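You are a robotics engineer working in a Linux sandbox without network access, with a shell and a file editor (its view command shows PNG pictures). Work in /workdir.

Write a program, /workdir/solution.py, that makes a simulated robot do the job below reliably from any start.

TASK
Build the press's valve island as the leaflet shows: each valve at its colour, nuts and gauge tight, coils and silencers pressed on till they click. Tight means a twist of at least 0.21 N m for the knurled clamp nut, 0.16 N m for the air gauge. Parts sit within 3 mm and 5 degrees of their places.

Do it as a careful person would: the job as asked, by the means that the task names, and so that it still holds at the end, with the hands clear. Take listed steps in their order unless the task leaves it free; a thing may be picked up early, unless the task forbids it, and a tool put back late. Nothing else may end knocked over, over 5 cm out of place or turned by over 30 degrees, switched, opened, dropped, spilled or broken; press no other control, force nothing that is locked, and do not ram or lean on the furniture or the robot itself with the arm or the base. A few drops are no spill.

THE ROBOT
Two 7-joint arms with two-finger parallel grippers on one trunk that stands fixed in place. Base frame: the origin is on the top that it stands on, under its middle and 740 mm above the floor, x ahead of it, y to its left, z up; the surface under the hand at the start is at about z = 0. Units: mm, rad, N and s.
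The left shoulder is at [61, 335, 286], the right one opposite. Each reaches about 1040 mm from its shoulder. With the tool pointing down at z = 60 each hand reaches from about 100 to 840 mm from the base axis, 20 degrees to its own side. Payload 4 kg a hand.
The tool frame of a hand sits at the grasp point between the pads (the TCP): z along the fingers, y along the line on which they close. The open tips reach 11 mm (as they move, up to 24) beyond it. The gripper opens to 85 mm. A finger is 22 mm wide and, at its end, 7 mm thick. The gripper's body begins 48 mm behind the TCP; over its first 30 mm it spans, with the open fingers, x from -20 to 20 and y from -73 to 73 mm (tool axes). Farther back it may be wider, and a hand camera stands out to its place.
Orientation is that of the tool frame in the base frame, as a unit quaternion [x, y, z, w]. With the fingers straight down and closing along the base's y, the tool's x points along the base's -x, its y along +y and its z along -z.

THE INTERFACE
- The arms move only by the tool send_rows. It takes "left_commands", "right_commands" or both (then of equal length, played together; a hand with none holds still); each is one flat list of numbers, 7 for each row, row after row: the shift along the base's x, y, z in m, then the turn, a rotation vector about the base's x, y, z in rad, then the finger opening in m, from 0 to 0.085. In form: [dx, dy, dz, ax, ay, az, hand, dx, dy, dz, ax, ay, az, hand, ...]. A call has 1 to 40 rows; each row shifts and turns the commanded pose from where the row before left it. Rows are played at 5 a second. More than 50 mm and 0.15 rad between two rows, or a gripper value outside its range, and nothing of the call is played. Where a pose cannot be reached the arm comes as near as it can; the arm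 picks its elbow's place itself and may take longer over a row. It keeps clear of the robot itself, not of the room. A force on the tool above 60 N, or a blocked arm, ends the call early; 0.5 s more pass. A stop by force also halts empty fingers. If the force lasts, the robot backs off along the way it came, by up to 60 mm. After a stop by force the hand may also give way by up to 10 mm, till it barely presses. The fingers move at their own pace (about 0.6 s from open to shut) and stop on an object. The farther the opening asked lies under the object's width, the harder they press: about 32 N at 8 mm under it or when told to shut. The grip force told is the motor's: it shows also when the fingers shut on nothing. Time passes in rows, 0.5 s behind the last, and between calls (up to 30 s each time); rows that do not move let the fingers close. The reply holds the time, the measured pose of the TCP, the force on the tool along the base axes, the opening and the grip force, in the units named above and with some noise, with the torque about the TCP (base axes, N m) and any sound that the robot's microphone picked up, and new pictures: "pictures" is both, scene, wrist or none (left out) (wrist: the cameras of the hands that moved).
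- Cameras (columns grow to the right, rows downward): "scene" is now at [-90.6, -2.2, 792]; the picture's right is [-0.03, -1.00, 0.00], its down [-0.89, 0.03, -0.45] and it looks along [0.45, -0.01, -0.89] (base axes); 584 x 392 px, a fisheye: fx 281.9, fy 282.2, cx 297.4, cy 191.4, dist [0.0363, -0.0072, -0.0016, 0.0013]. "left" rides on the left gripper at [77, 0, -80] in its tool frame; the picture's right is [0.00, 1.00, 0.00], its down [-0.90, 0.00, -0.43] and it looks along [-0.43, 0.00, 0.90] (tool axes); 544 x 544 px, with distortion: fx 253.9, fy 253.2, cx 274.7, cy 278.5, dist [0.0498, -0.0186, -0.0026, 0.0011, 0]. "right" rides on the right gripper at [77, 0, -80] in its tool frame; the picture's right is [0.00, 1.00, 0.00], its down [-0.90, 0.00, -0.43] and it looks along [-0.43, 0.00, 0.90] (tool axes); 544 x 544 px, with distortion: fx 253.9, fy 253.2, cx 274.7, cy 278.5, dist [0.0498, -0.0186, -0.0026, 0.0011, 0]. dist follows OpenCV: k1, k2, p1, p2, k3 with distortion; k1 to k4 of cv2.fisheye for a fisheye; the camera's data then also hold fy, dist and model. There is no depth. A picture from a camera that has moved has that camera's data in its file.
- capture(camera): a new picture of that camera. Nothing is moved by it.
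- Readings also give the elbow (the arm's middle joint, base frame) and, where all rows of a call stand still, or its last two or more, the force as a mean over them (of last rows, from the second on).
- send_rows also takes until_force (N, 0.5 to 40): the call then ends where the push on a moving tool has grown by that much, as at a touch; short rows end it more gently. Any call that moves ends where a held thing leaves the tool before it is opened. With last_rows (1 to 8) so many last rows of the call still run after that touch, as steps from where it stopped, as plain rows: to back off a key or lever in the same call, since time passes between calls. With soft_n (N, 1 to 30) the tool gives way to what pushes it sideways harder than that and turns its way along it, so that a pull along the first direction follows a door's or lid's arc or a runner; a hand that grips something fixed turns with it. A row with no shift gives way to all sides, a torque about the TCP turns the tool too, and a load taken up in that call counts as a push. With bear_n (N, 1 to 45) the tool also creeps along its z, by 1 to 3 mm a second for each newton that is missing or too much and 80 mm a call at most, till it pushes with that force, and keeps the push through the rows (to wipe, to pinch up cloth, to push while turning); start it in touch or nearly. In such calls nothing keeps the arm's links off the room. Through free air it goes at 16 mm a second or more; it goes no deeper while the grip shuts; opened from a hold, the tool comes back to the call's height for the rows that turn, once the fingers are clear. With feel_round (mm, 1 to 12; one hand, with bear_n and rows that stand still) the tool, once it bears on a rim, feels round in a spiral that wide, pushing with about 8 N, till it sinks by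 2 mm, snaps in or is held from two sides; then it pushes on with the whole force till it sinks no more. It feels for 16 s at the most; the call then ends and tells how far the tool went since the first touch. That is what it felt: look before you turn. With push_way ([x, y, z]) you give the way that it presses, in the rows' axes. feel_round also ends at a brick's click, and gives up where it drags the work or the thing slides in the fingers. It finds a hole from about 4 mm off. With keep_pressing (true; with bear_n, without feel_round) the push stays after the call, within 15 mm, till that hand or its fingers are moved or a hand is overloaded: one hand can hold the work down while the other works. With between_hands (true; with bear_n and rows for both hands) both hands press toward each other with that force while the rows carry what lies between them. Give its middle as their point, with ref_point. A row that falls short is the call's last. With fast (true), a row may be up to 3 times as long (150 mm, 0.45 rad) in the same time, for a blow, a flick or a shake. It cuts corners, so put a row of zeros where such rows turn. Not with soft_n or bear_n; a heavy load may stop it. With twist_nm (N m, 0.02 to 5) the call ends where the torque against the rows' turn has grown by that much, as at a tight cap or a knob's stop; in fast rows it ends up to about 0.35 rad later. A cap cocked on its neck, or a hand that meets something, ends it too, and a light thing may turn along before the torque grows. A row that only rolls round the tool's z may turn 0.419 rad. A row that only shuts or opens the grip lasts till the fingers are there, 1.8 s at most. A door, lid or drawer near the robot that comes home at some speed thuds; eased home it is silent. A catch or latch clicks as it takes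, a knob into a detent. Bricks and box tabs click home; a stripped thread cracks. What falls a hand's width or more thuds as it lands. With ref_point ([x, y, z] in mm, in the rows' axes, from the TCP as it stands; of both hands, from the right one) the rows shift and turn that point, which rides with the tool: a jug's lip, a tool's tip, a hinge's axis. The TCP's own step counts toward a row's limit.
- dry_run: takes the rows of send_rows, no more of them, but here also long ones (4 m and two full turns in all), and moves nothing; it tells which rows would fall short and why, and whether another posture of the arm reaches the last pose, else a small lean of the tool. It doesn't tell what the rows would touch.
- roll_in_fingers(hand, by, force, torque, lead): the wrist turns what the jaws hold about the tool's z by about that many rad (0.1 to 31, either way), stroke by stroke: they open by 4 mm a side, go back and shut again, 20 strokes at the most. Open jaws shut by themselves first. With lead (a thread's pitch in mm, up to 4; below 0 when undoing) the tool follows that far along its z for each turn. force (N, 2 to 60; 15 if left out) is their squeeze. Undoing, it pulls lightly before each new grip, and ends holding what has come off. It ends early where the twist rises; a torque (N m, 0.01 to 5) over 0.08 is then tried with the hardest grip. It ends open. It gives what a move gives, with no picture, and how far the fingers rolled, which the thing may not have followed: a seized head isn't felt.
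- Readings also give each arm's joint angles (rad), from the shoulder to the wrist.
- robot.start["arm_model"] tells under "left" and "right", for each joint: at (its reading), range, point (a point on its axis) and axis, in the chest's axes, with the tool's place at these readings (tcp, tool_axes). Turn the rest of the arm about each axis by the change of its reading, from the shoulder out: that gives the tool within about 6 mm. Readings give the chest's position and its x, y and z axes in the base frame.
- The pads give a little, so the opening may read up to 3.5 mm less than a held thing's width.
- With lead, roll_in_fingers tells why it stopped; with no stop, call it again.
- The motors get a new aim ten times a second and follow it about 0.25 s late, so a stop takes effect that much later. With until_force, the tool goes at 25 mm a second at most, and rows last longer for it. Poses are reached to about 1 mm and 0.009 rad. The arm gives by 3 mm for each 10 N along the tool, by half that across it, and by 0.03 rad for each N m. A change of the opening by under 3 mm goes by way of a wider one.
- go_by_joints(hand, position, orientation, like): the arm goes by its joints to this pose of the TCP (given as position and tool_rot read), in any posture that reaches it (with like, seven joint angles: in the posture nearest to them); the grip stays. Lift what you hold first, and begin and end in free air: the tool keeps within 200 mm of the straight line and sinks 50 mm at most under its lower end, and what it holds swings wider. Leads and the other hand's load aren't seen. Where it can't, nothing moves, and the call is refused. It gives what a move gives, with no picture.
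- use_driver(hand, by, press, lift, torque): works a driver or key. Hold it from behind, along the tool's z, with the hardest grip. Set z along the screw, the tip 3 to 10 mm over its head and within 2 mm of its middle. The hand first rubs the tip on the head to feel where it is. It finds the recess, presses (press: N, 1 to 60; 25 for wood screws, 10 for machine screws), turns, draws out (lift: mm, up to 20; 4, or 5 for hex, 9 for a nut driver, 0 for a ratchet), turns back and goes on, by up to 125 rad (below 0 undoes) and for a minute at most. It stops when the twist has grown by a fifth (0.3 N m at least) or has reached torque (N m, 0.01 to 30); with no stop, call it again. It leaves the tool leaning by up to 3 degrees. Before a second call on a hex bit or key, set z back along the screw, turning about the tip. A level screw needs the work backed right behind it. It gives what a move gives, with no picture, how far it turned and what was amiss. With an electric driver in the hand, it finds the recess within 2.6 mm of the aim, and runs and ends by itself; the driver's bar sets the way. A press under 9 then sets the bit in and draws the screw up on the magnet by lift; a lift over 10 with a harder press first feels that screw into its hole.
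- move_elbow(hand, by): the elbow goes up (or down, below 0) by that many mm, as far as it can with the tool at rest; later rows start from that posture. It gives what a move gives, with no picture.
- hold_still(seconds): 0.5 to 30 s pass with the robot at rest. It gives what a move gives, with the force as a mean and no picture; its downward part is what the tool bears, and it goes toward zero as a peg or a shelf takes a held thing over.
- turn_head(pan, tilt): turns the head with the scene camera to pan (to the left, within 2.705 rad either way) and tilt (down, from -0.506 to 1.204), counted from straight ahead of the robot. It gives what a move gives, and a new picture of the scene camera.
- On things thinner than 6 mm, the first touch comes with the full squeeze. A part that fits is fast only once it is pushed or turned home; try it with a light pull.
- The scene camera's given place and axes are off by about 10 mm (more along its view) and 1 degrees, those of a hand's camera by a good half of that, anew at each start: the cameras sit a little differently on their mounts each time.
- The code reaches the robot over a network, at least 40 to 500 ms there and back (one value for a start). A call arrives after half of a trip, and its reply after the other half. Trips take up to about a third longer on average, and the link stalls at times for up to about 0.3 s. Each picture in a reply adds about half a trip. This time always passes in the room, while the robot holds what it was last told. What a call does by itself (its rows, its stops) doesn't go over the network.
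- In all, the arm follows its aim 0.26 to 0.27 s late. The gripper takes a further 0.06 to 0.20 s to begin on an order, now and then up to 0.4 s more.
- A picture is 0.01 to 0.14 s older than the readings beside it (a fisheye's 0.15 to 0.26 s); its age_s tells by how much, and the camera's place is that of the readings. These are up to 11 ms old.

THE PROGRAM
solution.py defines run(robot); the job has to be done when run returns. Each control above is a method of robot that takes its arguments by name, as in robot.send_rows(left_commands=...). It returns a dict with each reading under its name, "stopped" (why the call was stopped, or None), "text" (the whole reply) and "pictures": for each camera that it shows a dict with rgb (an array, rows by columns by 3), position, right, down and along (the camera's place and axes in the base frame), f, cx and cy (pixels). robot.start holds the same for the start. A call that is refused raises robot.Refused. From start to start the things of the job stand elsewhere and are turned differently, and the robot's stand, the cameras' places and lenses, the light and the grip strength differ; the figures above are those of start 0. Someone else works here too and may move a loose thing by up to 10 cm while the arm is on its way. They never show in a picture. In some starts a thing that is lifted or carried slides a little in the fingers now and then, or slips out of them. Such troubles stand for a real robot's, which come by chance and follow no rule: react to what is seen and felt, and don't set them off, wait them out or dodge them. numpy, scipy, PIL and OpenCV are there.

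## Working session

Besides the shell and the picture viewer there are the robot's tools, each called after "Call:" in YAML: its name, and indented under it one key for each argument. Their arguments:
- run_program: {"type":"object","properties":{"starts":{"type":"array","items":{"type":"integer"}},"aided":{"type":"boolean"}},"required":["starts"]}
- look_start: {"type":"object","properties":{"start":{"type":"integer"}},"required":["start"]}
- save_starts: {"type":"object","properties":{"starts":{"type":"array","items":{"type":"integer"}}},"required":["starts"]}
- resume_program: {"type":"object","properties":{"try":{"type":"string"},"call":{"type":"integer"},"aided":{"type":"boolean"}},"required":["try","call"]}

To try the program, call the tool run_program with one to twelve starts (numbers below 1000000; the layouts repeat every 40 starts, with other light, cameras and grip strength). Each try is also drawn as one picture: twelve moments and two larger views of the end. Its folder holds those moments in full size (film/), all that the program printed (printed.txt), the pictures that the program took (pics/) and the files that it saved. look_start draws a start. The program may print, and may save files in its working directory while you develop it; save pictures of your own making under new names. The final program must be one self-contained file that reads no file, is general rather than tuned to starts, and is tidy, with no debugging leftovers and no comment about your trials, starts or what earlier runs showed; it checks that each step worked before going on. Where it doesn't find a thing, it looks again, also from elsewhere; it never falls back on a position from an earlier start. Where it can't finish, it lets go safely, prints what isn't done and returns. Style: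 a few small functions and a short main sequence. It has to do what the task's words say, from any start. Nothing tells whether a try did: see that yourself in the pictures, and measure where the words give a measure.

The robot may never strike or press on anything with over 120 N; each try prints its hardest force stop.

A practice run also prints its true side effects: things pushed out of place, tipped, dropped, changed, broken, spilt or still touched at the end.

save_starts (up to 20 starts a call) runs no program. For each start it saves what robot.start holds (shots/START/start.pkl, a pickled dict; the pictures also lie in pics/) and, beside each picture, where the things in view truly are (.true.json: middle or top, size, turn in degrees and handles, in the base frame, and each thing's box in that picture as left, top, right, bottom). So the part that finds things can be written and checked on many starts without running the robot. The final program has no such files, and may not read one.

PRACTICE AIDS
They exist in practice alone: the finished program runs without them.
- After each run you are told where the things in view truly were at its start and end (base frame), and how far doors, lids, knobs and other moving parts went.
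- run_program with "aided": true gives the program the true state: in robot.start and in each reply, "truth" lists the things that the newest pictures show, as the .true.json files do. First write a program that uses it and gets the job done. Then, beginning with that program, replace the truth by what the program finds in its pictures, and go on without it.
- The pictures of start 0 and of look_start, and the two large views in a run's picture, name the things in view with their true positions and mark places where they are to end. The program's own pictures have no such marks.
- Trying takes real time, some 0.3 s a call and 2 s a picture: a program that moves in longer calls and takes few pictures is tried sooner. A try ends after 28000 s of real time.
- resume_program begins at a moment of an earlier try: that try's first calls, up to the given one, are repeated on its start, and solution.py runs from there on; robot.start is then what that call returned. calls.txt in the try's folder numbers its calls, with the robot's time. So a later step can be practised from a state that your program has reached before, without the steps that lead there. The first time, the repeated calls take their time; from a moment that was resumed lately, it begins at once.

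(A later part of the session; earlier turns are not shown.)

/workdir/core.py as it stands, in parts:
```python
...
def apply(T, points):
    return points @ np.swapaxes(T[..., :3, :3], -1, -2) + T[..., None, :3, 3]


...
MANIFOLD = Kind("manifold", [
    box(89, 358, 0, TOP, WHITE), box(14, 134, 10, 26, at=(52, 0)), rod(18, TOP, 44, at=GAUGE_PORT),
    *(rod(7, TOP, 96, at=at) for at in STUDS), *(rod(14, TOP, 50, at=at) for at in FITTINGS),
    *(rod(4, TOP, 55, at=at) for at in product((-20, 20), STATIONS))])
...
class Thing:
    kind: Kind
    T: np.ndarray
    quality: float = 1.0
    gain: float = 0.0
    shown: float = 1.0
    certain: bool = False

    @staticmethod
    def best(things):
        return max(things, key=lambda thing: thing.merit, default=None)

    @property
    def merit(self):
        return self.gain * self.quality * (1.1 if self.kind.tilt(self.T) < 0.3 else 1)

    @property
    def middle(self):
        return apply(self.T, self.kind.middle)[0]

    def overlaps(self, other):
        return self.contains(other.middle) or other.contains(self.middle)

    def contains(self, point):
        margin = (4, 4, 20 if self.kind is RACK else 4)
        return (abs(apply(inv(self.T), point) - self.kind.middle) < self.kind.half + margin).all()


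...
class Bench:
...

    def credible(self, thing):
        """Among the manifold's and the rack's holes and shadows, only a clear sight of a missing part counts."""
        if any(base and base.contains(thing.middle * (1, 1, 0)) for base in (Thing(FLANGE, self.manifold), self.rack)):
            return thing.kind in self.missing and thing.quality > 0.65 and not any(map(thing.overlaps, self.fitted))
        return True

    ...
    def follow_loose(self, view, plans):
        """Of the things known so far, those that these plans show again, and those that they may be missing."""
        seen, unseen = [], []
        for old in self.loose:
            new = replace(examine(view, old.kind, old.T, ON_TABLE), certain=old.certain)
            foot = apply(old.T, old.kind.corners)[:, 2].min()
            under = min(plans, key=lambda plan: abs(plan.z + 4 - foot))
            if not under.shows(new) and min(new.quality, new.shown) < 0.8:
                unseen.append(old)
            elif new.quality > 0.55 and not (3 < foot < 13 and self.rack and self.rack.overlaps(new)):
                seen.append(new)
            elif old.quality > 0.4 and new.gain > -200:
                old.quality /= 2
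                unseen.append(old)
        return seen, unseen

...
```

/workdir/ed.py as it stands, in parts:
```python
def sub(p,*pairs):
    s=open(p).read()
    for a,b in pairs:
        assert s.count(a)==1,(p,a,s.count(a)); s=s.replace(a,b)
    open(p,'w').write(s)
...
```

```bash
cd /workdir; cat src/e_see.py src/f_arm.py
```

```text
# ---------------------------------------------------------------- recognising things

BENCH = ((-370, -670), (470, 670))
GRAIN = 1.75


def paint(canvas, solids, T, view, project=None):
    """Fills each solid's outline with its number, the far ones first."""
    eye = (inv(T) @ view.T)[2, 3]
    for number, solid in sorted(enumerate(solids, 1), key=lambda s: -abs(s[1].middle[2] - eye)):
        pixels = (project or view.project)(apply(T, solid.corners))
        cv2.fillConvexPoly(canvas, cv2.convexHull(np.int32(16 * np.clip(pixels, -3e4, 3e4))), number, shift=4)
    return canvas


def silhouette(view, solids, T, margin):
    canvas = paint(np.zeros(view.grey.shape, np.uint8), solids, T, view)
    return cv2.dilate(canvas, np.ones((2 * margin + 1,) * 2)) > 0


def on_bench(manifold, points, margin=0):
    local = apply(inv(manifold), points)[..., :2]
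    return ((local > np.add(BENCH[0], margin)) & (local < np.subtract(BENCH[1], margin))).all(-1)


def bare_table(view, free):
    """The colour that the empty table would have at each pixel."""
    small, free = view.rgb[2::4, 2::4].clip(1), free[2::4, 2::4]
    table = np.median(small[free] if free.sum() > 200 else small, axis=0 if free.sum() > 200 else (0, 1)) + 0 * small
    for sigma in (14, 9, 6):
        ratio = np.log(small / table)
        alike = np.float32(free & (abs(ratio.mean(2)) < 0.22) & (np.ptp(ratio, axis=2) < 0.12))[..., None]
        sums = cv2.GaussianBlur(np.dstack([small * alike, alike]), (0, 0), sigma)
        table = (sums[..., :3] + 0.02 * table) / (sums[..., 3:] + 0.02)
    return cv2.resize(table, view.grey.shape[::-1])


def filled(image, radius):
    """The image without its dark spots up to this radius; dark strips stay."""
    lines = [cv2.line(np.zeros((2 * radius + 1,) * 2, np.uint8), np.int32(radius - end), np.int32(radius + end), 1)
             for end in np.round(radius * turned("z", np.arange(8) * pi / 8)[:, :2, 0])]
    return np.min([cv2.morphologyEx(image, cv2.MORPH_CLOSE, line) for line in lines], axis=0).clip(0.05)


def read_colours(view, manifold, fixtures):
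    """Adds to a view how much each pixel looks like each colour (-1 to 1), judged against the table's grey."""
    pixels = grid(*map(np.arange, view.grey.shape))[..., ::-1]
    view.hidden = np.zeros(view.grey.shape, bool)
    if view.hand is not None:
        view.hidden = silhouette(view, finger_solids(view.gap), view.hand, 2)
    view.free = on_bench(manifold, view.ground(pixels)) & ~view.hidden
    for thing in fixtures:
        below = [solid for solid in thing.kind.solids if solid.middle[2] < view.T[2, 3] + 50]
        view.free &= ~silhouette(view, below, thing.T, 2)
    view.tone = view.rgb / bare_table(view, view.free)
    r, g, b = np.moveaxis(cv2.GaussianBlur(view.tone, (0, 0), 0.6), 2, 0)

    def excess(more, less):
        return (more - less) / (more + less + 0.25)

    hues = np.dstack([np.minimum(excess(g, b) - 0.15, excess(r, b) - 0.2), excess(r, 1.4 * np.maximum(g, b)) - 0.1,
                      excess(g, np.maximum(r, b)) - 0.13, excess(b, np.maximum(r, g)) - 0.13]) / 0.08
    hues[..., RED] = np.minimum(hues[..., RED], -hues[..., YELLOW])
    plain, level = -hues.max(2), (r + g + b) / 3
    greys = np.dstack([(0.68 - level) / 0.14, (level - 1.17) / 0.17, (level - 1.03).clip(-0.05) / 0.25, 0 * level])
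    greys = np.minimum(greys, plain[..., None])
    glaring = np.minimum((0.92 * g - b) / (0.08 * g + 1e-3), (250 - view.rgb[..., 2]) / 15).clip(0)
    yellow = np.where(view.rgb[..., :2].min(2) > 245, np.maximum(hues[..., YELLOW], glaring), hues[..., YELLOW])
    holes = (0.82 - level / filled(level, int(7 * view.K[0, 0] / max(view.T[2, 3], 110)))) / 0.12
    hues[..., YELLOW] = np.minimum(yellow, -holes)
    dark = greys[..., [0, 3]].max(2)
    view.colours = np.dstack([hues, greys[..., :3], holes, greys[..., [3, 2]], dark, 0 * level]).clip(-1, 1)
    view.colours[view.hidden] = 0
    return view


def in_shade(view):
    """For looking at what is right under the hand, where white is no brighter than the table."""
    plain = -view.colours[..., :BLACK].max(2, keepdims=True) / 2
    view.colours[..., [WHITE, PALE]] = np.maximum(view.colours[..., [WHITE, PALE]], plain)
    return view


def outline(view, kind, T):
    """Points on the edges that the thing would show, their outward directions, and the colours in and outside."""
    labels = paint(np.zeros(view.grey.shape, np.uint8), kind.solids, T, view)
    found = []
    for number, solid in enumerate(kind.solids, 1):
        corners = view.project(apply(T, solid.corners))
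        ring = cv2.convexHull(np.float32(corners), returnPoints=False)[:, 0]
        ring = np.r_[ring, ring[0]]
        sides = np.diff(corners[ring], axis=0)
        run = np.r_[0, np.cumsum(norm(sides, axis=1))]
        at = np.arange(0.5, run[-1], max(2, run[-1] / 200))
        points = np.stack([np.interp(at, run, c) for c in solid.corners[ring].T], 1)
        normals = sides[np.searchsorted(run, at) - 1] @ [[0, -1], [1, 0]]
        found.append(np.c_[points, normals / norm(normals, axis=1, keepdims=True), np.full(len(at), number)])
    found = np.concatenate(found)
    pixels = view.project(apply(T, found[:, :3]))
    framed = ((pixels > 4) & (pixels < np.subtract(labels.shape[::-1], 5))).all(1)
    found, pixels = found[framed], pixels[framed]
    inner, outer = (tuple(np.int32(np.round(pixels + d * found[:, 3:5])).T[::-1]) for d in (-0.7, 1.8))
    colours = kind.colours[np.c_[labels[inner], labels[outer]]]
    telling = (labels[inner] == found[:, 5]) & (colours[:, 0] != colours[:, 1])
    keep = telling & ~view.hidden[outer] & ~view.hidden[inner]
    return found[keep, :3], found[keep, 3:5], colours[keep], keep.sum() / max(telling.sum() + (~framed).sum(), 1)


def edge_strength(view, pixels, normals, colours, offsets):
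    """Along each normal, how clearly an edge between the two colours lies at each offset (0 to 1)."""
    def across(image, half):
        return (lookup(image, pixels[:, None] + normals[:, None] * (offsets[:, None] + half))
                - lookup(image, pixels[:, None] + normals[:, None] * (offsets[:, None] - half)))

    slope = norm(across(view.tone, 0.7), axis=2)
    peak = cv2.dilate(slope, np.ones((1, 7))) + 1e-6
    change = np.take_along_axis(across(view.colours, 1.6), colours[:, None], 2)
    fitting = (change[..., 1] - change[..., 0]).clip(0, 1)
    return (slope / peak) ** 4 * peak ** 2 / (peak ** 2 + 0.15 ** 2) * (0.3 + 0.7 * fitting)


def refine(view, kind, start, freedom, frame, reach):
    """Moves a pose till the thing's edges lie on the picture's.

    freedom: how far it may be off (mm, rad), along and about the frame's axes."""
    if kind.folds == 24:
        freedom = freedom * np.r_[1, 1, 1, 1 - (start[:3, 2] @ frame[:3, :3]) ** 2]
    offsets = np.arange(-reach - 2, reach + 2.1, 0.5)
    x = np.zeros(6)

    def moved(x):
        return frame @ pose(x[..., :3] * freedom[:3], x[..., 3:] * freedom[3:]) @ inv(frame) @ start

    for spread in np.geomspace(0.7 * reach, 0.9, 4):
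        points, normals, colours, _ = outline(view, kind, moved(x))
        if len(points) < 8:
            break
        pixels = view.project(apply(moved(x), points))
        slopes = ((view.project(apply(moved(x + 0.01 * np.eye(6)), points)) - pixels) * normals).sum(2).T / 0.01
        strength, change = edge_strength(view, pixels, normals, colours, offsets) ** 2, np.zeros(6)
        for _ in range(6):
            pull = strength * np.exp(-0.5 * ((offsets - (slopes @ change)[:, None]) / spread) ** 2)
            total = pull.sum(1) + 1e-9
            weighted = slopes.T * total / (total + 0.3) / spread ** 2
            change = np.linalg.solve(weighted @ slopes + np.eye(6), weighted @ (pull @ offsets / total) - x)
        x += change
    return moved(x)


def judge(view, kind, T):
    """The thing at this pose, with how well the picture agrees (0 to 1) and how much of it that explains (mm2)."""
    points, normals, colours, shown = outline(view, kind, T)
    coloured = (colours.min(1) < GREY) & (colours[:, 0] != SHINY)
    if coloured.sum() < 8:
        return Thing(kind, T, 0.0, shown=0.0)
    edges = edge_strength(view, view.project(apply(T, points)), normals, colours, np.arange(-2.5, 2.6, 0.5))
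    edges = np.minimum(edges[:, 3:8].max(1) / 0.35, 1)
    labels = paint(np.zeros(view.grey.shape, np.uint8), kind.solids, T, view)
    rows, columns = np.nonzero((labels > 0) & ~view.hidden)
    expected = kind.colours[labels[rows, columns]]
    agree = view.colours[rows, columns, expected]
    mm = norm(apply(T, kind.middle)[0] - view.T[:3, 3]) / view.K[0, 0]
    gain = agree.sum() * mm ** 2 + 8 * mm * (2 * edges - 1).sum()
    quality = edges[coloured].mean() * np.clip(0.5 + agree.sum() / max((expected < GREY).sum(), 1), 0, 1)
    return Thing(kind, T, quality, gain, shown)


def examine(view, kind, T, freedom, frame=None, reach=4.0):
    frame = pose(apply(T, kind.middle)[0]) if frame is None else frame
    return judge(view, kind, refine(view, kind, T, freedom, frame, reach))


ON_TABLE, PROPPED = np.array([[6, 6, 0, 0, 0, 0.3], [6, 6, 0.5, 0.4, 0.4, 0.3]])


class Plan:
    """A view's colours laid out on a level plane, as if seen from above."""

    def __init__(self, view, mask, z=0.0):
        self.view, self.mask, self.z, self.reach = view, mask, z, 1.05 * view.T[2, 3]
        self.corner = view.T[:2, 3] - self.reach
        points = level_grid(*(c + np.arange(0, 2 * self.reach, GRAIN) for c in self.corner), z)
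        self.colours = view.sample(view.colours, points) * self.covers(points)[..., None]

    def covers(self, points):
        pixels = self.view.project(points)
        framed = ((pixels > 1) & (pixels < np.subtract(self.mask.shape[::-1], 2))).all(-1)
        near = norm(points[..., :2] - self.view.T[:2, 3], axis=-1) < self.reach
        return framed & near & (lookup(np.uint8(self.mask), pixels) > 0)

    def shows(self, thing):
        return thing.shown > 0.7 and self.covers(thing.middle[None, None]).all()

    def project(self, points):
        eye = self.view.T[:3, 3]
        flat = eye + (points - eye) * (eye[2] - self.z) / np.maximum(eye[2] - points[:, 2:], 20)
        return (flat[:, :2] - self.corner)[:, ::-1] / GRAIN

    def patches(self, colours):
        """Colour, middle and length of each patch of these colours, the largest first."""
        found = []
        for colour in colours:
            mask = np.uint8(cv2.GaussianBlur(self.colours[..., colour], (0, 0), 1.0) > 0.25)
            _, _, stats, middles = cv2.connectedComponentsWithStats(mask)
            for (*_, width, height, area), middle in zip(stats[1:], middles[1:]):
                if 50 < area * GRAIN ** 2 < 14000:
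                    found.append((area, colour, self.corner + middle[::-1] * GRAIN, GRAIN * np.hypot(width, height)))
        return [patch[1:] for patch in sorted(found, key=lambda patch: -patch[0])]

    def slide(self, kind, T, reach):
        """Score and pose of the thing where, shifted by up to reach, it covers its colours best."""
        pixels = self.project(apply(T, kind.corners))
        low, margin = np.int32(pixels.min(0)), int(reach / GRAIN)
        size = np.minimum(np.int32(pixels.max(0)) + 2 - low, 250)
        shape = paint(np.zeros(size[::-1], np.uint8), kind.solids, T, self.view, lambda p: self.project(p) - low)
        shift = np.float32([[1, 0, margin - low[0]], [0, 1, margin - low[1]]])
        used = np.unique(kind.colours)[:-1]
        window = cv2.warpAffine(self.colours, shift, size + 2 * margin, flags=cv2.INTER_NEAREST)[..., used]
        scores = cv2.matchTemplate(window, np.float32(kind.colours[shape][..., None] == used), cv2.TM_CCORR)
        best = np.unravel_index(scores.argmax(), scores.shape)
        return scores.max(), pose((*(np.array(best) - margin) * GRAIN, 0)) @ T

    def explain(self, kinds, at, length):
        """The thing that best explains the patch at this place."""
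        guesses = []
        for kind in kinds:
            for rest in kind.rests():
                T = pose((*at, self.z)) @ rest
                T[:2, 3] += at - self.corner - self.project(apply(T, kind.middle))[0, ::-1] * GRAIN
                score, T = self.slide(kind, T, min(12 + abs(length / 2 - kind.radius), 70))
                guesses.append((score * (1.3 if kind.tilt(T) < 0.3 else 1), T, kind))
        tried = []
        for score, T, kind in sorted(guesses, key=lambda guess: -guess[0]):
            if score <= 0 or len(tried) == 9:
                break
            alike = [other for k, other in tried if k is kind]
            if len(alike) < 6 and all(kind.apart(other, T)[1] > radians(50) for other in alike):
                tried.append((kind, T))
        best = Thing.best(examine(self.view, kind, T, ON_TABLE) for kind, T in tried)
        if best and 0.4 < best.quality < 0.8:
            tilted = [(kind, examine(self.view, kind, T, PROPPED, reach=10).T) for kind, T in tried]
            leaning = Thing.best(examine(self.view, kind, kind.rested(T, self.z), PROPPED, reach=6)
                                 for kind, T in tilted)
            return leaning if leaning.quality > 0.8 and leaning.merit > 1.4 * best.merit else best
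        return best

    def erase(self, thing, colours=slice(None)):
        shape = paint(np.zeros(self.colours.shape[:2], np.uint8), thing.kind.solids, thing.T, self.view, self.project)
        taken = cv2.dilate(shape, np.ones((5, 5))) > 0
        self.colours[taken, colours] = np.minimum(self.colours[taken, colours], 0)

    def things(self, kinds):
        """All things of these kinds that the plan shows."""
        found, tried, colours = [], [], {c for kind in kinds for c in kind.colours if c < PALE}
        while True:
            patches = [(colour, at, length) for colour, at, length in self.patches(colours)
                       if not any(colour == c and norm(at - p) < 5 for c, p in tried)]
            if not patches or len(tried) > 60:
                return found
            colour, at, length = patches[0]
            tried.append((colour, at))
            thing = self.explain([k for k in kinds if colour in k.colours and length > 0.4 * k.radius], at, length)
            if thing and thing.quality > 0.55 and thing.gain > 0:
                found += [thing] if self.shows(thing) else []
                self.erase(thing)


def in_rack(view, rack):
    """The parts that stand in the rack's holes."""
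    around, options = level_grid(np.arange(-14, 15), np.arange(-14, 15), 0), []
    for T in rack.T @ RACK.twins:
        score, parts = 0, []
        for kind, foot in RACK_HOLES:
            patch = view.sample(view.grey, apply(T, around + (*foot[:2], 18)))
            empty = best_match(patch, norm(around[2:-2, 2:-2], axis=-1).clip(3.5, 5.5))[0]
            part = examine(view, kind, T @ pose(foot), ON_TABLE / 8)
            score += 1 if empty > 0.8 else part.quality
            if empty <= 0.8 and part.quality > (0.65 if kind is GAUGE else 0.35):
                parts.append(part)
        options.append((score, parts))
    return max(options, key=lambda option: option[0])[1]


# ---------------------------------------------------------------- the arms

UPPER_ARM, FOREARM, HAND = 421.0, 314.0, 309.0
MAST = np.array([-25.0, 0])
CRUISE = 125.0


class Arm:
    def __init__(self, robot, name):
        self.robot, self.name, self.side = robot, name, 1 if name == "left" else -1
        self.shoulder = np.array([60, 330 * self.side, 286.0])
        self.parking = pose((176, 650 * self.side, 340), (0, 0, self.side * 2.8)) @ DOWN
        self.mount, self.opening, self.width, self.held = np.zeros(6), 85.0, 75.0, None
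        self.note(robot.start)
        self.goal = self.T

    def note(self, reply):
        self.gap, self.stopped = reply[self.name + "_finger_gap"], reply["stopped"] or ""
        self.T = pose(reply[self.name + "_position"], Rotation.from_quat(reply[self.name + "_tool_rot"]).as_rotvec())
        self.clicked = bool(re.search("heard.*(snap|click)", reply["text"]))

    def call(self, control, **arguments):
        try:
            reply = getattr(self.robot, control)(**arguments)
        except self.robot.Refused as refusal:
            raise Blocked(f"the robot refused: {refusal}") from None
        self.note(reply)
        if self.held and self.gap < self.width - 5:
            self.held = None
            raise Lost("it slipped out of the fingers", self.T[:3, 3])
        return reply

    def send(self, steps, **options):
        rows = np.c_[np.array(steps) * [1e-3, 1e-3, 1e-3, 1, 1, 1], np.full(len(steps), self.opening / 1000)]
        return self.call("send_rows", **{self.name + "_commands": rows.ravel().tolist()}, **options)

    def stay(self, rows=2, **options):
        return self.send(np.zeros((rows, 6)), **options)

    def set_fingers(self, opening):
        if opening != self.opening:
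            self.opening = opening
            self.stay(3)

    def open(self, width):
        """Opens the fingers enough for a thing of this width."""
        self.held, self.width = None, width
        self.set_fingers(width + PLAY)

    def grip(self, thing):
        """Closes the fingers on a thing, whose pose is given in the tool's frame."""
        self.set_fingers(max(self.width - 10, 0))
        if abs(self.gap - self.width) > 3.5:
            raise Blocked("the fingers did not close on it")
        self.held = thing

    def rise(self):
        if not self.held:
            self.open(self.width)
        goal = hovering(self.T, self.skin())
        if goal[2, 3] > self.T[2, 3] + 5 and self.shift(goal):
            raise Blocked("the hand is held back")

    def let_go(self):
        self.open(self.width)
        if lean(self.T) > 0.1:
            self.shift(self.T @ pose((0, 0, -15)), 8)
        self.rise()

    def screw(self, axis, lead, torque, depth, spare=0.0):
        """Screws what is between the fingers down by depth (up, if negative), and on by up to spare mm.

        Ends early where it takes the torque, and tells whether it did."""
        self.held, top, sense, gone = None, self.T[2, 3], np.sign(depth + spare), 0.0
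        while (angle := (abs(depth + spare) - gone) / lead * 2 * pi) > 1:
            reply = self.call("roll_in_fingers", hand=self.name, by=float(sense * min(angle, 10)), force=15,
                              torque=torque if sense > 0 else 3 * torque, lead=float(sense * lead))
            self.opening, rolled = self.gap, abs(reply["fingers rolled"])
            gone += rolled * lead / (2 * pi)
            if self.stopped or rolled < 0.5:
                return "torque asked for" in self.stopped
            yaw = np.arctan2(-self.T[0, 1], self.T[1, 1])
            self.settle(pose((*axis, top - sense * min(gone, abs(depth))), (0, 0, yaw)) @ DOWN, 1.2, until_force=5)
        return False

    def tug(self):
        """Pulls lightly on the held thing. Tells whether it is fast."""
        start = self.T
        fast = self.shift(raised(start, 4), 0.5, until_force=4)
        self.shift(start, 1.0)
        return fast

    def look(self):
        picture = self.stay(pictures="wrist")["pictures"][self.name]
        return View(picture, self.T, self.gap, self.mount)

    def shift(self, goal, stride=30.0, **options):
        """Moves in a straight line, so many mm a row. Tells whether a touch ended the move."""
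        way = step(self.T, goal)
        rows = int(max(norm(way[:3]) / stride, norm(way[3:]) / 0.12)) + 1
        for done in range(0, rows, 40):
            self.send([way / rows] * min(40, rows - done), **options)
            if "force" in self.stopped or "blocked" in self.stopped:
                return True
        return False

    def settle(self, goal, within=0.7, **options):
        """Moves till the readings agree with the goal."""
        for attempt in range(5):
            miss = norm(step(self.T, goal) * (1, 1, 0.7, 100, 100, 100))
            if miss < within * (1 + attempt / 4):
                return
            if self.shift(goal, **options):
                raise Blocked("the hand met something")
        if miss > within + 3:
            raise Blocked("the hand does not get there")

    def joints(self, T):
        """Joint angles for these poses with the elbow up (signs of the left arm)."""
        wrist = T[..., :3, 3] - HAND * T[..., :3, 2] - self.shoulder
        span = np.clip(norm(wrist, axis=-1), 120, UPPER_ARM + FOREARM - 0.1)
        bearing = np.arctan2(wrist[..., 1], wrist[..., 0])
        lift = (np.arctan2(norm(wrist[..., :2], axis=-1), wrist[..., 2])
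                - np.arccos((UPPER_ARM ** 2 + span ** 2 - FOREARM ** 2) / (2 * UPPER_ARM * span)))
        elbow = np.arccos((span ** 2 - UPPER_ARM ** 2 - FOREARM ** 2) / (2 * UPPER_ARM * FOREARM))
        R = turned("y", -lift - elbow) @ turned("z", -bearing) @ T
        way = np.where(R[..., 0, 2] < 0, -1, 1)
        return np.stack([-bearing, lift, 0 * lift, elbow, np.arctan2(way * R[..., 1, 2], way * R[..., 0, 2]),
                         way * np.arccos(R[..., 2, 2].clip(-1, 1)),
                         np.arctan2(-way * R[..., 2, 1], way * R[..., 2, 0])], -1)

    def tool(self, q):
        """The poses that these joint angles give."""
        return (pose(self.shoulder) @ turned("z", -q[..., 0]) @ turned("y", q[..., 1]) @ pose((0, 0, UPPER_ARM))
                @ turned("y", q[..., 3]) @ pose((0, 0, FOREARM)) @ turned("z", q[..., 4]) @ turned("y", q[..., 5])
                @ turned("z", q[..., 6] + pi) @ pose((0, 0, HAND)))

    def strain(self, low, high):
        """How hard it is to work between these lower and upper poses; infinite where out of reach."""
        both = np.stack([low, high])
        q, wrist = self.joints(both), (both[..., :3, 3] - HAND * both[..., :3, 2] - self.shoulder)[..., :2]
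        mast = MAST - self.shoulder[:2]
        passing = norm(wrist * np.clip(wrist @ mast / (wrist ** 2).sum(-1), 0, 1)[..., None] - mast, axis=-1)
        before_mast = np.maximum(both[..., 0, 3] - 40, self.side * both[..., 1, 3] - 200)
        room = np.stack([(2.5 - q[..., 3]) / 0.15, (q[..., 3] - 0.2) / 0.55, (1.99 - abs(q[..., 5])) / 0.2,
                         (2.95 - abs(q[..., 6])) / 0.4, (passing - 80) / 40, (2.6 - abs(q[..., 0])) / 0.3,
                         (1.7 - self.side * q[..., 0]) / 0.1, before_mast / 20,
                         (0.9 - abs(q - q[::-1]).max(-1)) / 0.3]).min(1)
        return np.where(room.min(0) > 0, ((1 - room.clip(0, 1)) ** 2).sum(0) + 0.3 * abs(q[0, ..., 4]), np.inf)

    def effort(self, T):
        """How far the joints have to turn to reach these poses."""
        return abs(self.joints(T) - self.joints(self.T)).max(-1)

    def swing(self, start, q, halvings=2):
        """Goes from the first joint angles to the second, in shorter steps where the robot finds no way."""
        T, like = self.tool(q), q * np.resize([self.side, 1], 7)
        try:
            self.call("go_by_joints", hand=self.name, position=T[:3, 3].tolist(), like=like.tolist(),
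                      orientation=Rotation.from_matrix(T[:3, :3]).as_quat().tolist())
        except Blocked:
            if not halvings:
                raise
            self.swing(start, (start + q) / 2, halvings - 1)
            self.swing((start + q) / 2, q, halvings - 1)
        if norm(self.T[:3, 3] - T[:3, 3]) > 15:
            raise Blocked("the arm stopped on its way")

    def skin(self):
        """Points on the fingers and what they hold, and points on the rest of the hand."""
        fingers, body = hand_skin(self.width)
        if self.held:
            fingers = np.r_[fingers, *(apply(self.held.T, solid.skin(6)) for solid in self.held.kind.solids)]
        return fingers, body


def lifted(T, skin, height):
    """These poses, raised where needed till the hand's lowest point is at this height."""
    lowest = (np.float32(T[..., 2, :3]) @ np.float32(np.concatenate(skin).T)).min(-1) + T[..., 2, 3]
    return pose(np.multiply.outer(np.maximum(height - lowest, 0), (0, 0, 1))) @ T


def hovering(T, skin):
    """These poses, raised till they pass over all that stands on the manifold."""
    return lifted(T, skin, CRUISE)


def lean(T):
    return np.arccos(np.clip(-T[..., 2, 2], -1, 1))


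def awkwardness(T):
    return np.where(lean(T) < radians(61), lean(T) + 1.5 * lean(T) ** 2, np.inf)
```

```bash
cd /workdir; cat src/z_dbg.py; cat build.sh; cat t59.py; cat rv.py; cat brief.sh; cat lg.sh; cat ed.py
```

```text
# ================================================================ development only
import pickle as _pickle, time as _time, traceback as _tb, sys as _sys, base64 as _b64, zlib as _zlib
_TROUBLES, _SLOW, _DROP = 40, 900, None
_KINDS = {k.name: k for k in PARTS + [RACK]}
def _ser(t): return t and (t.kind.name, t.T, t.quality, t.gain, t.shown)
def _des(t): return t and Thing(_KINDS[t[0]], *t[1:])
def _state(b):
    return dict(manifold=b.manifold, leaflet=b.leaflet, rack=_ser(b.rack), loose=[_ser(t) for t in b.loose], fitted=[_ser(t) for t in b.fitted],
                arm=b.arms.index(b.arm), arms=[(a.mount, a.opening, a.width, _ser(a.held)) for a in b.arms])
def _restore(b, d):
    b.manifold, b.leaflet, b.rack, b.arm = d['manifold'], d['leaflet'], _des(d['rack']), b.arms[d['arm']]
    b.loose, b.fitted = [_des(t) for t in d['loose']], [_des(t) for t in d['fitted']]
    for a, x in zip(b.arms, d['arms']): a.mount, a.opening, a.width, a.held = *x[:3], _des(x[3])
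def _p(T):
    z = T[:3, 2]; return '(%.1f %.1f %.1f y%.0f t%.0f)' % (*T[:3, 3], np.degrees(np.arctan2(T[1, 0], T[0, 0])), np.degrees(np.arccos(min(abs(z[2]), 1))) * (1 if z[2] > 0 else -1))
class _Proxy:
    def __init__(s, robot, n=0):
        s._r, s.start, s.Refused, s._f, s.n, s.t0 = robot, robot.start, robot.Refused, open('log.pkl', 'wb'), n, _time.time()
        s._t, s.bench, s.t, s.events = open('log.txt', 'w'), None, robot.start['t'], []; s.tfit = s.t
    def put(s, d): _pickle.dump(d, s._f); s._f.flush()
    def say(s, *a): print(*a, file=s._t, flush=True)
    def __getattr__(s, name):
        def f(**kw):
            if s.t > s.tfit + _SLOW: raise RuntimeError('dev: step too slow')
            try: r = getattr(s._r, name)(**kw)
            except s.Refused as e:
                s.say('   REFUSED', name, str(e)[:100], np.round(kw.get('position', 0)).tolist(), np.round(kw.get('like', 0), 1).tolist()); raise
            s.n += 1; s.t = r['t']; stack = [fr.name for fr in _tb.extract_stack()[:-1] if not fr.name.startswith(('_', '<')) and fr.name not in ('call', 'send', 'run', 'stay')][-4:]
            s.put(dict(call=name, kw=kw, r=r, n=s.n, stack=stack, state=_state(s.bench) if r.get('pictures') else None))
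            h = kw.get('hand') or ('left' if 'left_commands' in kw else 'right')
            extra = [l[:110] for l in r['text'].split('\n') if l and not l.startswith(('t:', 'stopped', 'left_', 'right_', 'chest', 'head p', 'pictures', 'left joints', 'right joints', 'truth'))]
            opts = ' '.join('%s=%s' % (k[:5], v) for k, v in kw.items() if 'commands' not in k and k not in ('hand', 'position', 'orientation', 'like', 'pictures', 'push_way'))
            T = pose(r[h + '_position'], Rotation.from_quat(r[h + '_tool_rot']).as_rotvec())
            s.say('   #%d %.0fs %s %s n%d %s %s F%s g%.1f %s%s%s%s' % (s.n, r['t'], h[0], '.'.join(stack[-2:]), len(kw.get(h + '_commands', [])) // 7, opts, _p(T), np.round(r[h + '_force']).astype(int).tolist(), r[h + '_finger_gap'],
                  'q%s ' % np.round(r[h + '_joint angles'], 1).tolist() if name == 'go_by_joints' else '', (r['stopped'] or '')[-75:], extra or '', ' PIC' if r.get('pictures') else ''))
            return r
        return f
def _hook(name, after, owner=None):
    old = getattr(owner, name) if owner else globals()[name]
    def _w(*a, **k):
        r = old(*a, **k); after(r, *a, **k); return r
    setattr(owner, name, _w) if owner else globals().__setitem__(name, _w)
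def _install(p):
    _hook('choose_grasp', lambda r, b, *a: p.say(' plan', r[0].kind.name, _p(r[0].T), 'q%.2f' % r[0].quality, *((r[1].name, 'w', r[2], _p(r[3])) if r[1] else ['NO GRASP'])))
    _hook('observe', lambda r, b: p.say(' seen', '; '.join('%s %d,%d t%d q%.2f' % (t.kind.name.replace(' valve', 'V').split()[-1], *t.middle[:2], np.degrees(t.kind.tilt(t.T)), t.quality) for t in r)), Bench)
    _hook('follow_held', lambda r, b, *a: p.say(' held', _p(r), 'q%.2f' % b.arm.held.quality, 'in hand', np.round(apply(b.arm.held.T, b.arm.held.kind.middle)[0], 1).tolist()))
    _hook('calibrate', lambda r, b, a: p.say(' cal', a.name, _p(b.manifold), a.mount.round(3).tolist()))
    _hook('read_labels', lambda r, b: p.say(' labels', [k.name for k in r]))
    _hook('look_closely', lambda r, b, t: p.say(' exam', _p(r.T), 'q%.2f' % r.quality, 'moved', np.round(r.middle - t.middle, 1).tolist()))
    _hook('find_on_seat', lambda r, b, seat: p.say(' onseat', None if r is None else np.round(apply(r - seat.T, seat.kind.middle)[0], 1).tolist()))
    _hook('find_manifold', lambda r, b: 'truth' in p.start and p.turn_head(pan=2.6, tilt=-0.4))
    oldfit, oldinit, oldtry = fit, Bench.__init__, Bench.trying
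    def _fit(b, seat, *a):
        p.say('FIT', len(b.fitted), seat.kind.name, 'call', p.n, 't %.0f' % p.t); p.put(dict(call='fit', n=p.n, r={}, state=_state(b)))
        p.tfit = p.t
        if len(b.fitted) >= _STOP: raise Failed('dev stop')
        return oldfit(b, seat, *a)
    def _init(b, r): oldinit(b, r); p.bench = b
    @contextmanager
    def _trying(b):
        with oldtry(b):
            try: yield
            except Failed as e:
                p.say('TROUBLE', type(e).__name__, e); p.events.append('%d:#%d %s' % (len(b.fitted), p.n, str(e)[:40]))
                if len(p.events) > _TROUBLES: raise RuntimeError('dev: too many troubles')
                raise
    globals()['fit'], Bench.__init__, Bench.trying = _fit, _init, _trying
    rng, dropped, oldline = np.random.default_rng(int(abs(p.start['left_position'][0]) * 10)), set(), line_up
    def _line_up(b, seat):
        step = len(b.fitted); a = b.arm
        if _DROP and step not in dropped and step >= _DROP[0] and rng.random() < _DROP[1]:
            at = apply(b.manifold, np.r_[rng.uniform(-1, 1, 2) * (75, 230), 0])[0]
            T = pose(at - a.T[:3, 3] * (1, 1, 0) + (0, 0, 0)) @ a.T
            T = pose(T[:3, 3]) @ YAWS @ pose(-T[:3, 3]) @ T
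            try: goal = b.easiest(T, a.skin(), b.relief(), [a])[1]
            except Failed: return oldline(b, seat)
            dropped.add(step); b.travel(goal); a.open(a.width); p.say('DROP at', np.round(at - b.manifold[:3, 3]).tolist())
            raise Lost('dev drop', a.T[:3, 3])
        dropped.add(step)
        return oldline(b, seat)
    globals()['line_up'] = _line_up
    oldback = stand_back
    def _back(b):
        if _CHECK and len(b.fitted) == 18:
            seats = seats_on(b.manifold, [VALVES[c] for c in (BLUE, RED, GREEN, YELLOW)])
            for seat in (seats[0], seats[10], seats[11]):
                with b.trying():
                    p.tfit = p.t
                    keep = b.fitted; b.fitted = [t for t in keep if not np.array_equal(t.T, seat.T)]
                    try: regrip(b, seat, seat.T)
                    finally: b.fitted = keep
                    a = b.arm; r = a.stay(4); t0, T0, out = r[a.name + '_torque'][2], a.T, []
                    for k in range(2 if seat.kind is NUT else 1):
                        r = a.send([[0, 0, 0, 0, 0, -0.05 if seat.kind is NUT else -0.02]] * 2)
                        out.append('%.2f' % r[a.name + '_torque'][2])
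                    print('twist', seat.kind.name[-5:], *out, end='; ')
                    a.let_go()
        oldback(b)
    globals()['stand_back'] = _back
    if _RESUME:
        def _ready(b):
            _restore(b, _RESUME); return seats_on(b.manifold, [VALVES[c] for c in (BLUE, RED, GREEN, YELLOW)])[len(b.fitted) + (len(b.fitted) > 12):]
        globals()['get_ready'] = _ready
_run = run
def run(robot):
    p = _Proxy(robot, _RESUME['n'] if _RESUME else 0); _install(p)
    try: _run(p)
    except Exception: print(_tb.format_exc()[-400:] if 'dev:' not in _tb.format_exc() else _tb.format_exc()[-40:]); p.say(_tb.format_exc())
    print(len(p.bench.fitted), 'fitted', p.events[:12]); print('sim %.0f s, real %.0f s, cpu %.0f s, calls %d' % (p.t, _time.time() - p.t0, _time.process_time(), p.n))
# usage: build.sh [stop-after-n-parts] [run step]   (the last two: resume state)
cd /workdir; cat src/[a-s]_*.py > core.py; cat core.py src/z_dbg.py > solution.py
echo "_STOP = ${1:-99}; _DROP = ${DROP:-None}; _CHECK = ${CHECK:-0}" >> solution.py
if [ -n "$2" ]; then python3 - "$2" "$3" >> solution.py <<'P'
import sys,pickle,base64
from dev import read
l=[l for l in read(sys.argv[1]) if l['call']=='fit' and len(l['state']['fitted'])==int(sys.argv[2])][0]
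print('_RESUME = _pickle.loads(_b64.b64decode(%r))'%base64.b64encode(pickle.dumps(dict(l['state'],n=l['n'])))); print('resume at call',l['n'],file=sys.stderr)
P
else echo "_RESUME = None" >> solution.py; fi
"things on and in the rack, for each missing kind: t59.py RUN from to maxn"
from rv import *
import collections
run=sys.argv[1]; k=0
L=[l['n'] for l in read(run) if l['call']!='fit' and l['r'].get('pictures') and 'observe' in l['stack'] and int(sys.argv[2])<=l['n']<=int(sys.argv[3]) and l['state']['rack']]
for n in L:
    b,v=at(run,n)
    if not S.Plan(v,v.free).covers(b.rack.middle[None,None]).all(): continue
    k+=1
    if k>int(sys.argv[4]): break
    R=S.in_rack(v,b.rack); b.missing=[S.COIL,S.SILENCER,S.GAUGE,S.NUT]; F=b.observe()
    f=lambda t:'%s y%.0f z%.0f t%.0f q%.2f m%.0f'%(t.kind.name[-5:],S.apply(S.inv(b.rack.T),t.middle)[0,1],t.middle[2],np.degrees(t.kind.tilt(t.T)),t.quality,t.merit)
    print(run[-2:],n,'holes:',[f(t) for t in R],'->',[f(t) for t in F if b.rack.overlaps(t)])
"review pictures of a run: python3 rv.py RUN cols n n n ... (call numbers)"
import core as S, numpy as np, sys, cv2
from dev import *
from scipy.spatial.transform import Rotation
np.set_printoptions(suppress=True,linewidth=200,precision=1)
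KINDS={k.name:k for k in S.PARTS+[S.RACK]}
def des(t): return t and S.Thing(KINDS[t[0]],*t[1:])
_logs={}
def entry(run,n):
    if run not in _logs: _logs[run]={l['n']:l for l in read(run) if l['call']!='fit'}
    return _logs[run][n]
def at(run,n):
    "bench and view at picture call n"
    l=entry(run,n); d=l['state']; b=fakebench(S); r=l['r']
    b.manifold,b.leaflet,b.rack,b.arm=d['manifold'],d['leaflet'],des(d['rack']),b.arms[d['arm']]
    b.loose,b.fitted=[des(t) for t in d['loose']],[des(t) for t in d['fitted']]
    for a,x in zip(b.arms,d['arms']): a.mount,a.opening,a.width,a.held=*x[:3],des(x[3]); a.note(r)
    a=b.arm; v=S.read_colours(S.View(r['pictures'][a.name],a.T,a.gap,a.mount),b.manifold,b.fixtures); v.truth=r.get('truth') or []
    b.look=lambda: v
    return b,v
def shot(v,p=None,r=110,sc=2,things=(),label='',cmap=False):
    im=cv2.resize(colourmap(v) if cmap else rgb8(v),None,fx=sc,fy=sc,interpolation=cv2.INTER_CUBIC)
    for t,col in zip(things,[(255,0,255),(0,255,0),(0,255,255)]*9): draw(im,v,t.kind.solids,t.T,col,sc=sc)
    if p is not None:
        c=v.project(np.array([p],float))[0]; im=cv2.getRectSubPix(im,(int(2*r*sc),int(2*r*sc)),(float(c[0]*sc),float(c[1]*sc)))
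    im=im.copy(); cv2.putText(im,label,(4,16),0,.55,(255,255,0),2); return im
if __name__=='__main__':
    run=sys.argv[1]; ims=[]
    for n in map(int,sys.argv[3:]):
        b,v=at(run,n); a=b.arm; near=sorted(v.truth,key=lambda t:np.linalg.norm(t['centre']-a.T[:3,3]))[:1]
        print(n,[(t['name'],t['centre'],t['yaw'],t['tilt']) for t in near])
        ims.append(shot(v,S.apply(a.T,np.array([0,0,25.]))[0],things=[S.Thing(a.held.kind,a.T@a.held.T)] if a.held else [],label=str(n)))
    save('pics/m.png',mont(ims,int(sys.argv[2])))
def data(why,pat='*'):
    import glob,pickle
    for f in sorted(glob.glob(f'ds/{pat}.{why}')):
        for l in pickle.load(open(f,'rb')): yield l
def at_l(l):
    _logs['_']={0:l}; return at('_',0)
# brief.sh RUN STEP [lines] : plans and troubles only
awk -v k="$2" '/^FIT/{on=($2==k)} on' runs/$1/log.txt | grep "^FIT\|TROUBLE\|^ plan\|^ held\|DROP\|nudge.shift\|onseat\|^ exam\|push_home\|heard" | sed "s/the commanded pose now lies on the row's line, as far along as the tool got/TOUCH/; s/throttle //; s/clamp //; s/air //" | awk '/^ plan/{p=$0;next} {if(p)print p; p=""; print}' | cut -c1-${4:-140} | head -${3:-40}
# usage: lg.sh RUN FITSTEP [maxlines] [width] [from-pattern] : condensed log of one step
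awk -v k="$2" '/^FIT/{on=($2==k)} on' runs/$1/log.txt | grep -A9999 "${5:-FIT}" | grep -v "travel.swing.*\] $\|settle.shift.* g[0-9.]* $\|set_fingers\|look.look\|let_go.shift" | sed "s/the commanded pose now lies on the row's line, as far along as the tool got/TOUCH/; s/gain, or is held from two sides; the commanded pose is now the measured one//; s/tool went since the first touch//; s/the twist at the wrist rose to the//; s/; the commanded pose is now the measured one//; s/force=15 torqu=0.3 lead=1.25//" | cut -c1-${4:-200} | head -${3:-40}
def sub(p,*pairs):
    s=open(p).read()
    for a,b in pairs:
        assert s.count(a)==1,(p,a,s.count(a)); s=s.replace(a,b)
    open(p,'w').write(s)
def cut(p,start,end,new):
    s=open(p).read(); i=s.index(start); j=s.index(end,i+len(start)); open(p,'w').write(s[:i]+new+s[j:])
```

```bash
cd /workdir; python3 - <<'P'
from ed import *
sub('src/d_models.py',('''    def overlaps(self, other):
''','''    @property
    def foot(self):
        return apply(self.T, self.kind.corners)[:, 2].min()

    def overlaps(self, other):
'''))
sub('src/g_bench.py',('''    def credible(self, thing):
''','''    def sunk(self, thing):
        """Whether the thing would reach into a fitted part or down into the rack."""
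        in_holes = self.rack and self.rack.contains(thing.middle) and thing.foot < 13
        return in_holes or any(map(thing.overlaps, self.fitted))

    def credible(self, thing):
'''),
('''thing.quality > 0.65 and not any(map(thing.overlaps, self.fitted))''','''thing.quality > 0.65 and not self.sunk(thing)'''),
('''            foot = apply(old.T, old.kind.corners)[:, 2].min()
            under = min(plans, key=lambda plan: abs(plan.z + 4 - foot))
''','''            under = min(plans, key=lambda plan: abs(plan.z + 4 - old.foot))
'''),
('''not (3 < foot < 13 and self.rack and self.rack.overlaps(new)):''','''not self.sunk(new):'''))
P
sh build.sh; awk 'length>120' src/[a-s]_*.py; time python3 t59.py 028_start80 413 430 9; python3 -m pyflakes core.py 2>&1 | head
```

```text
80 415 holes: [] -> ['coil y20 z29 t90 q0.98 m1013']
80 417 holes: [] -> ['coil y20 z29 t90 q1.00 m1090']
80 419 holes: [] -> ['encer y16 z28 t0 q0.41 m102']
80 421 holes: [] -> ['coil y20 z29 t90 q1.00 m1076']
80 423 holes: [] -> ['coil y20 z29 t90 q1.00 m1746']
80 425 holes: [] -> ['coil y20 z29 t90 q1.00 m989', 'gauge y-60 z36 t0 q0.67 m759']
80 427 holes: [] -> ['coil y19 z29 t90 q0.95 m2417']
python3.13: No module named pyflakes
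real	0m17.447s
user	0m16.713s
sys	0m0.731s
```

```bash
cd /workdir; cat t57.py; ls runs | tail -30; ls runs/028_start80; python3 - <<'P'
import core as S, numpy as np
print(S.MANIFOLD.solids[0].high[2,:2], S.MANIFOLD.middle, S.MANIFOLD.half)
P
```

```text
from rv import *
for run in ('020_start12','020_start6','020_start27'):
    L=[l for l in read(run) if l['call']!='fit' and l['r'].get('pictures') and 'observe' in l['stack']]
    for l in L[:10]:
        b,v=at(run,l['n']); b.missing=[S.COIL]; print([(t.kind.name,t.middle.round().tolist(),round(float(t.quality),2)) for t in b.observe()],len(b.loose),b.rack and b.rack.middle)
022_start67
022_start69
023_start43
024_start43
025_start43
026_start44
026_start45
026_start48
026_start49
026_start50
026_start54
026_start55
026_start58
026_start61
026_start62
026_start64
026_start69
027_start43
028_start80
028_start81
028_start82
028_start83
028_start86
028_start87
028_start91
028_start92
028_start93
028_start96
028_start97
028_start99
calls.txt
film
film.png
log.pkl
log.txt
pics
printed.txt
solution.py
[ 44.5 179. ] [ 7.25  0.   48.  ] [ 51.75 179.    48.  ]
```

```bash
cd /workdir; rm -rf src_029; cp -r src src_029; sh build.sh; tail -3 solution.py; df -h /workdir | tail -1
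```

```text
    print(len(p.bench.fitted), 'fitted', p.events[:12]); print('sim %.0f s, real %.0f s, cpu %.0f s, calls %d' % (p.t, _time.time() - p.t0, _time.process_time(), p.n))
_STOP = 99; _DROP = None; _CHECK = 0
_RESUME = None
/dev/vda        252G  8.1G   74G  10% /
```

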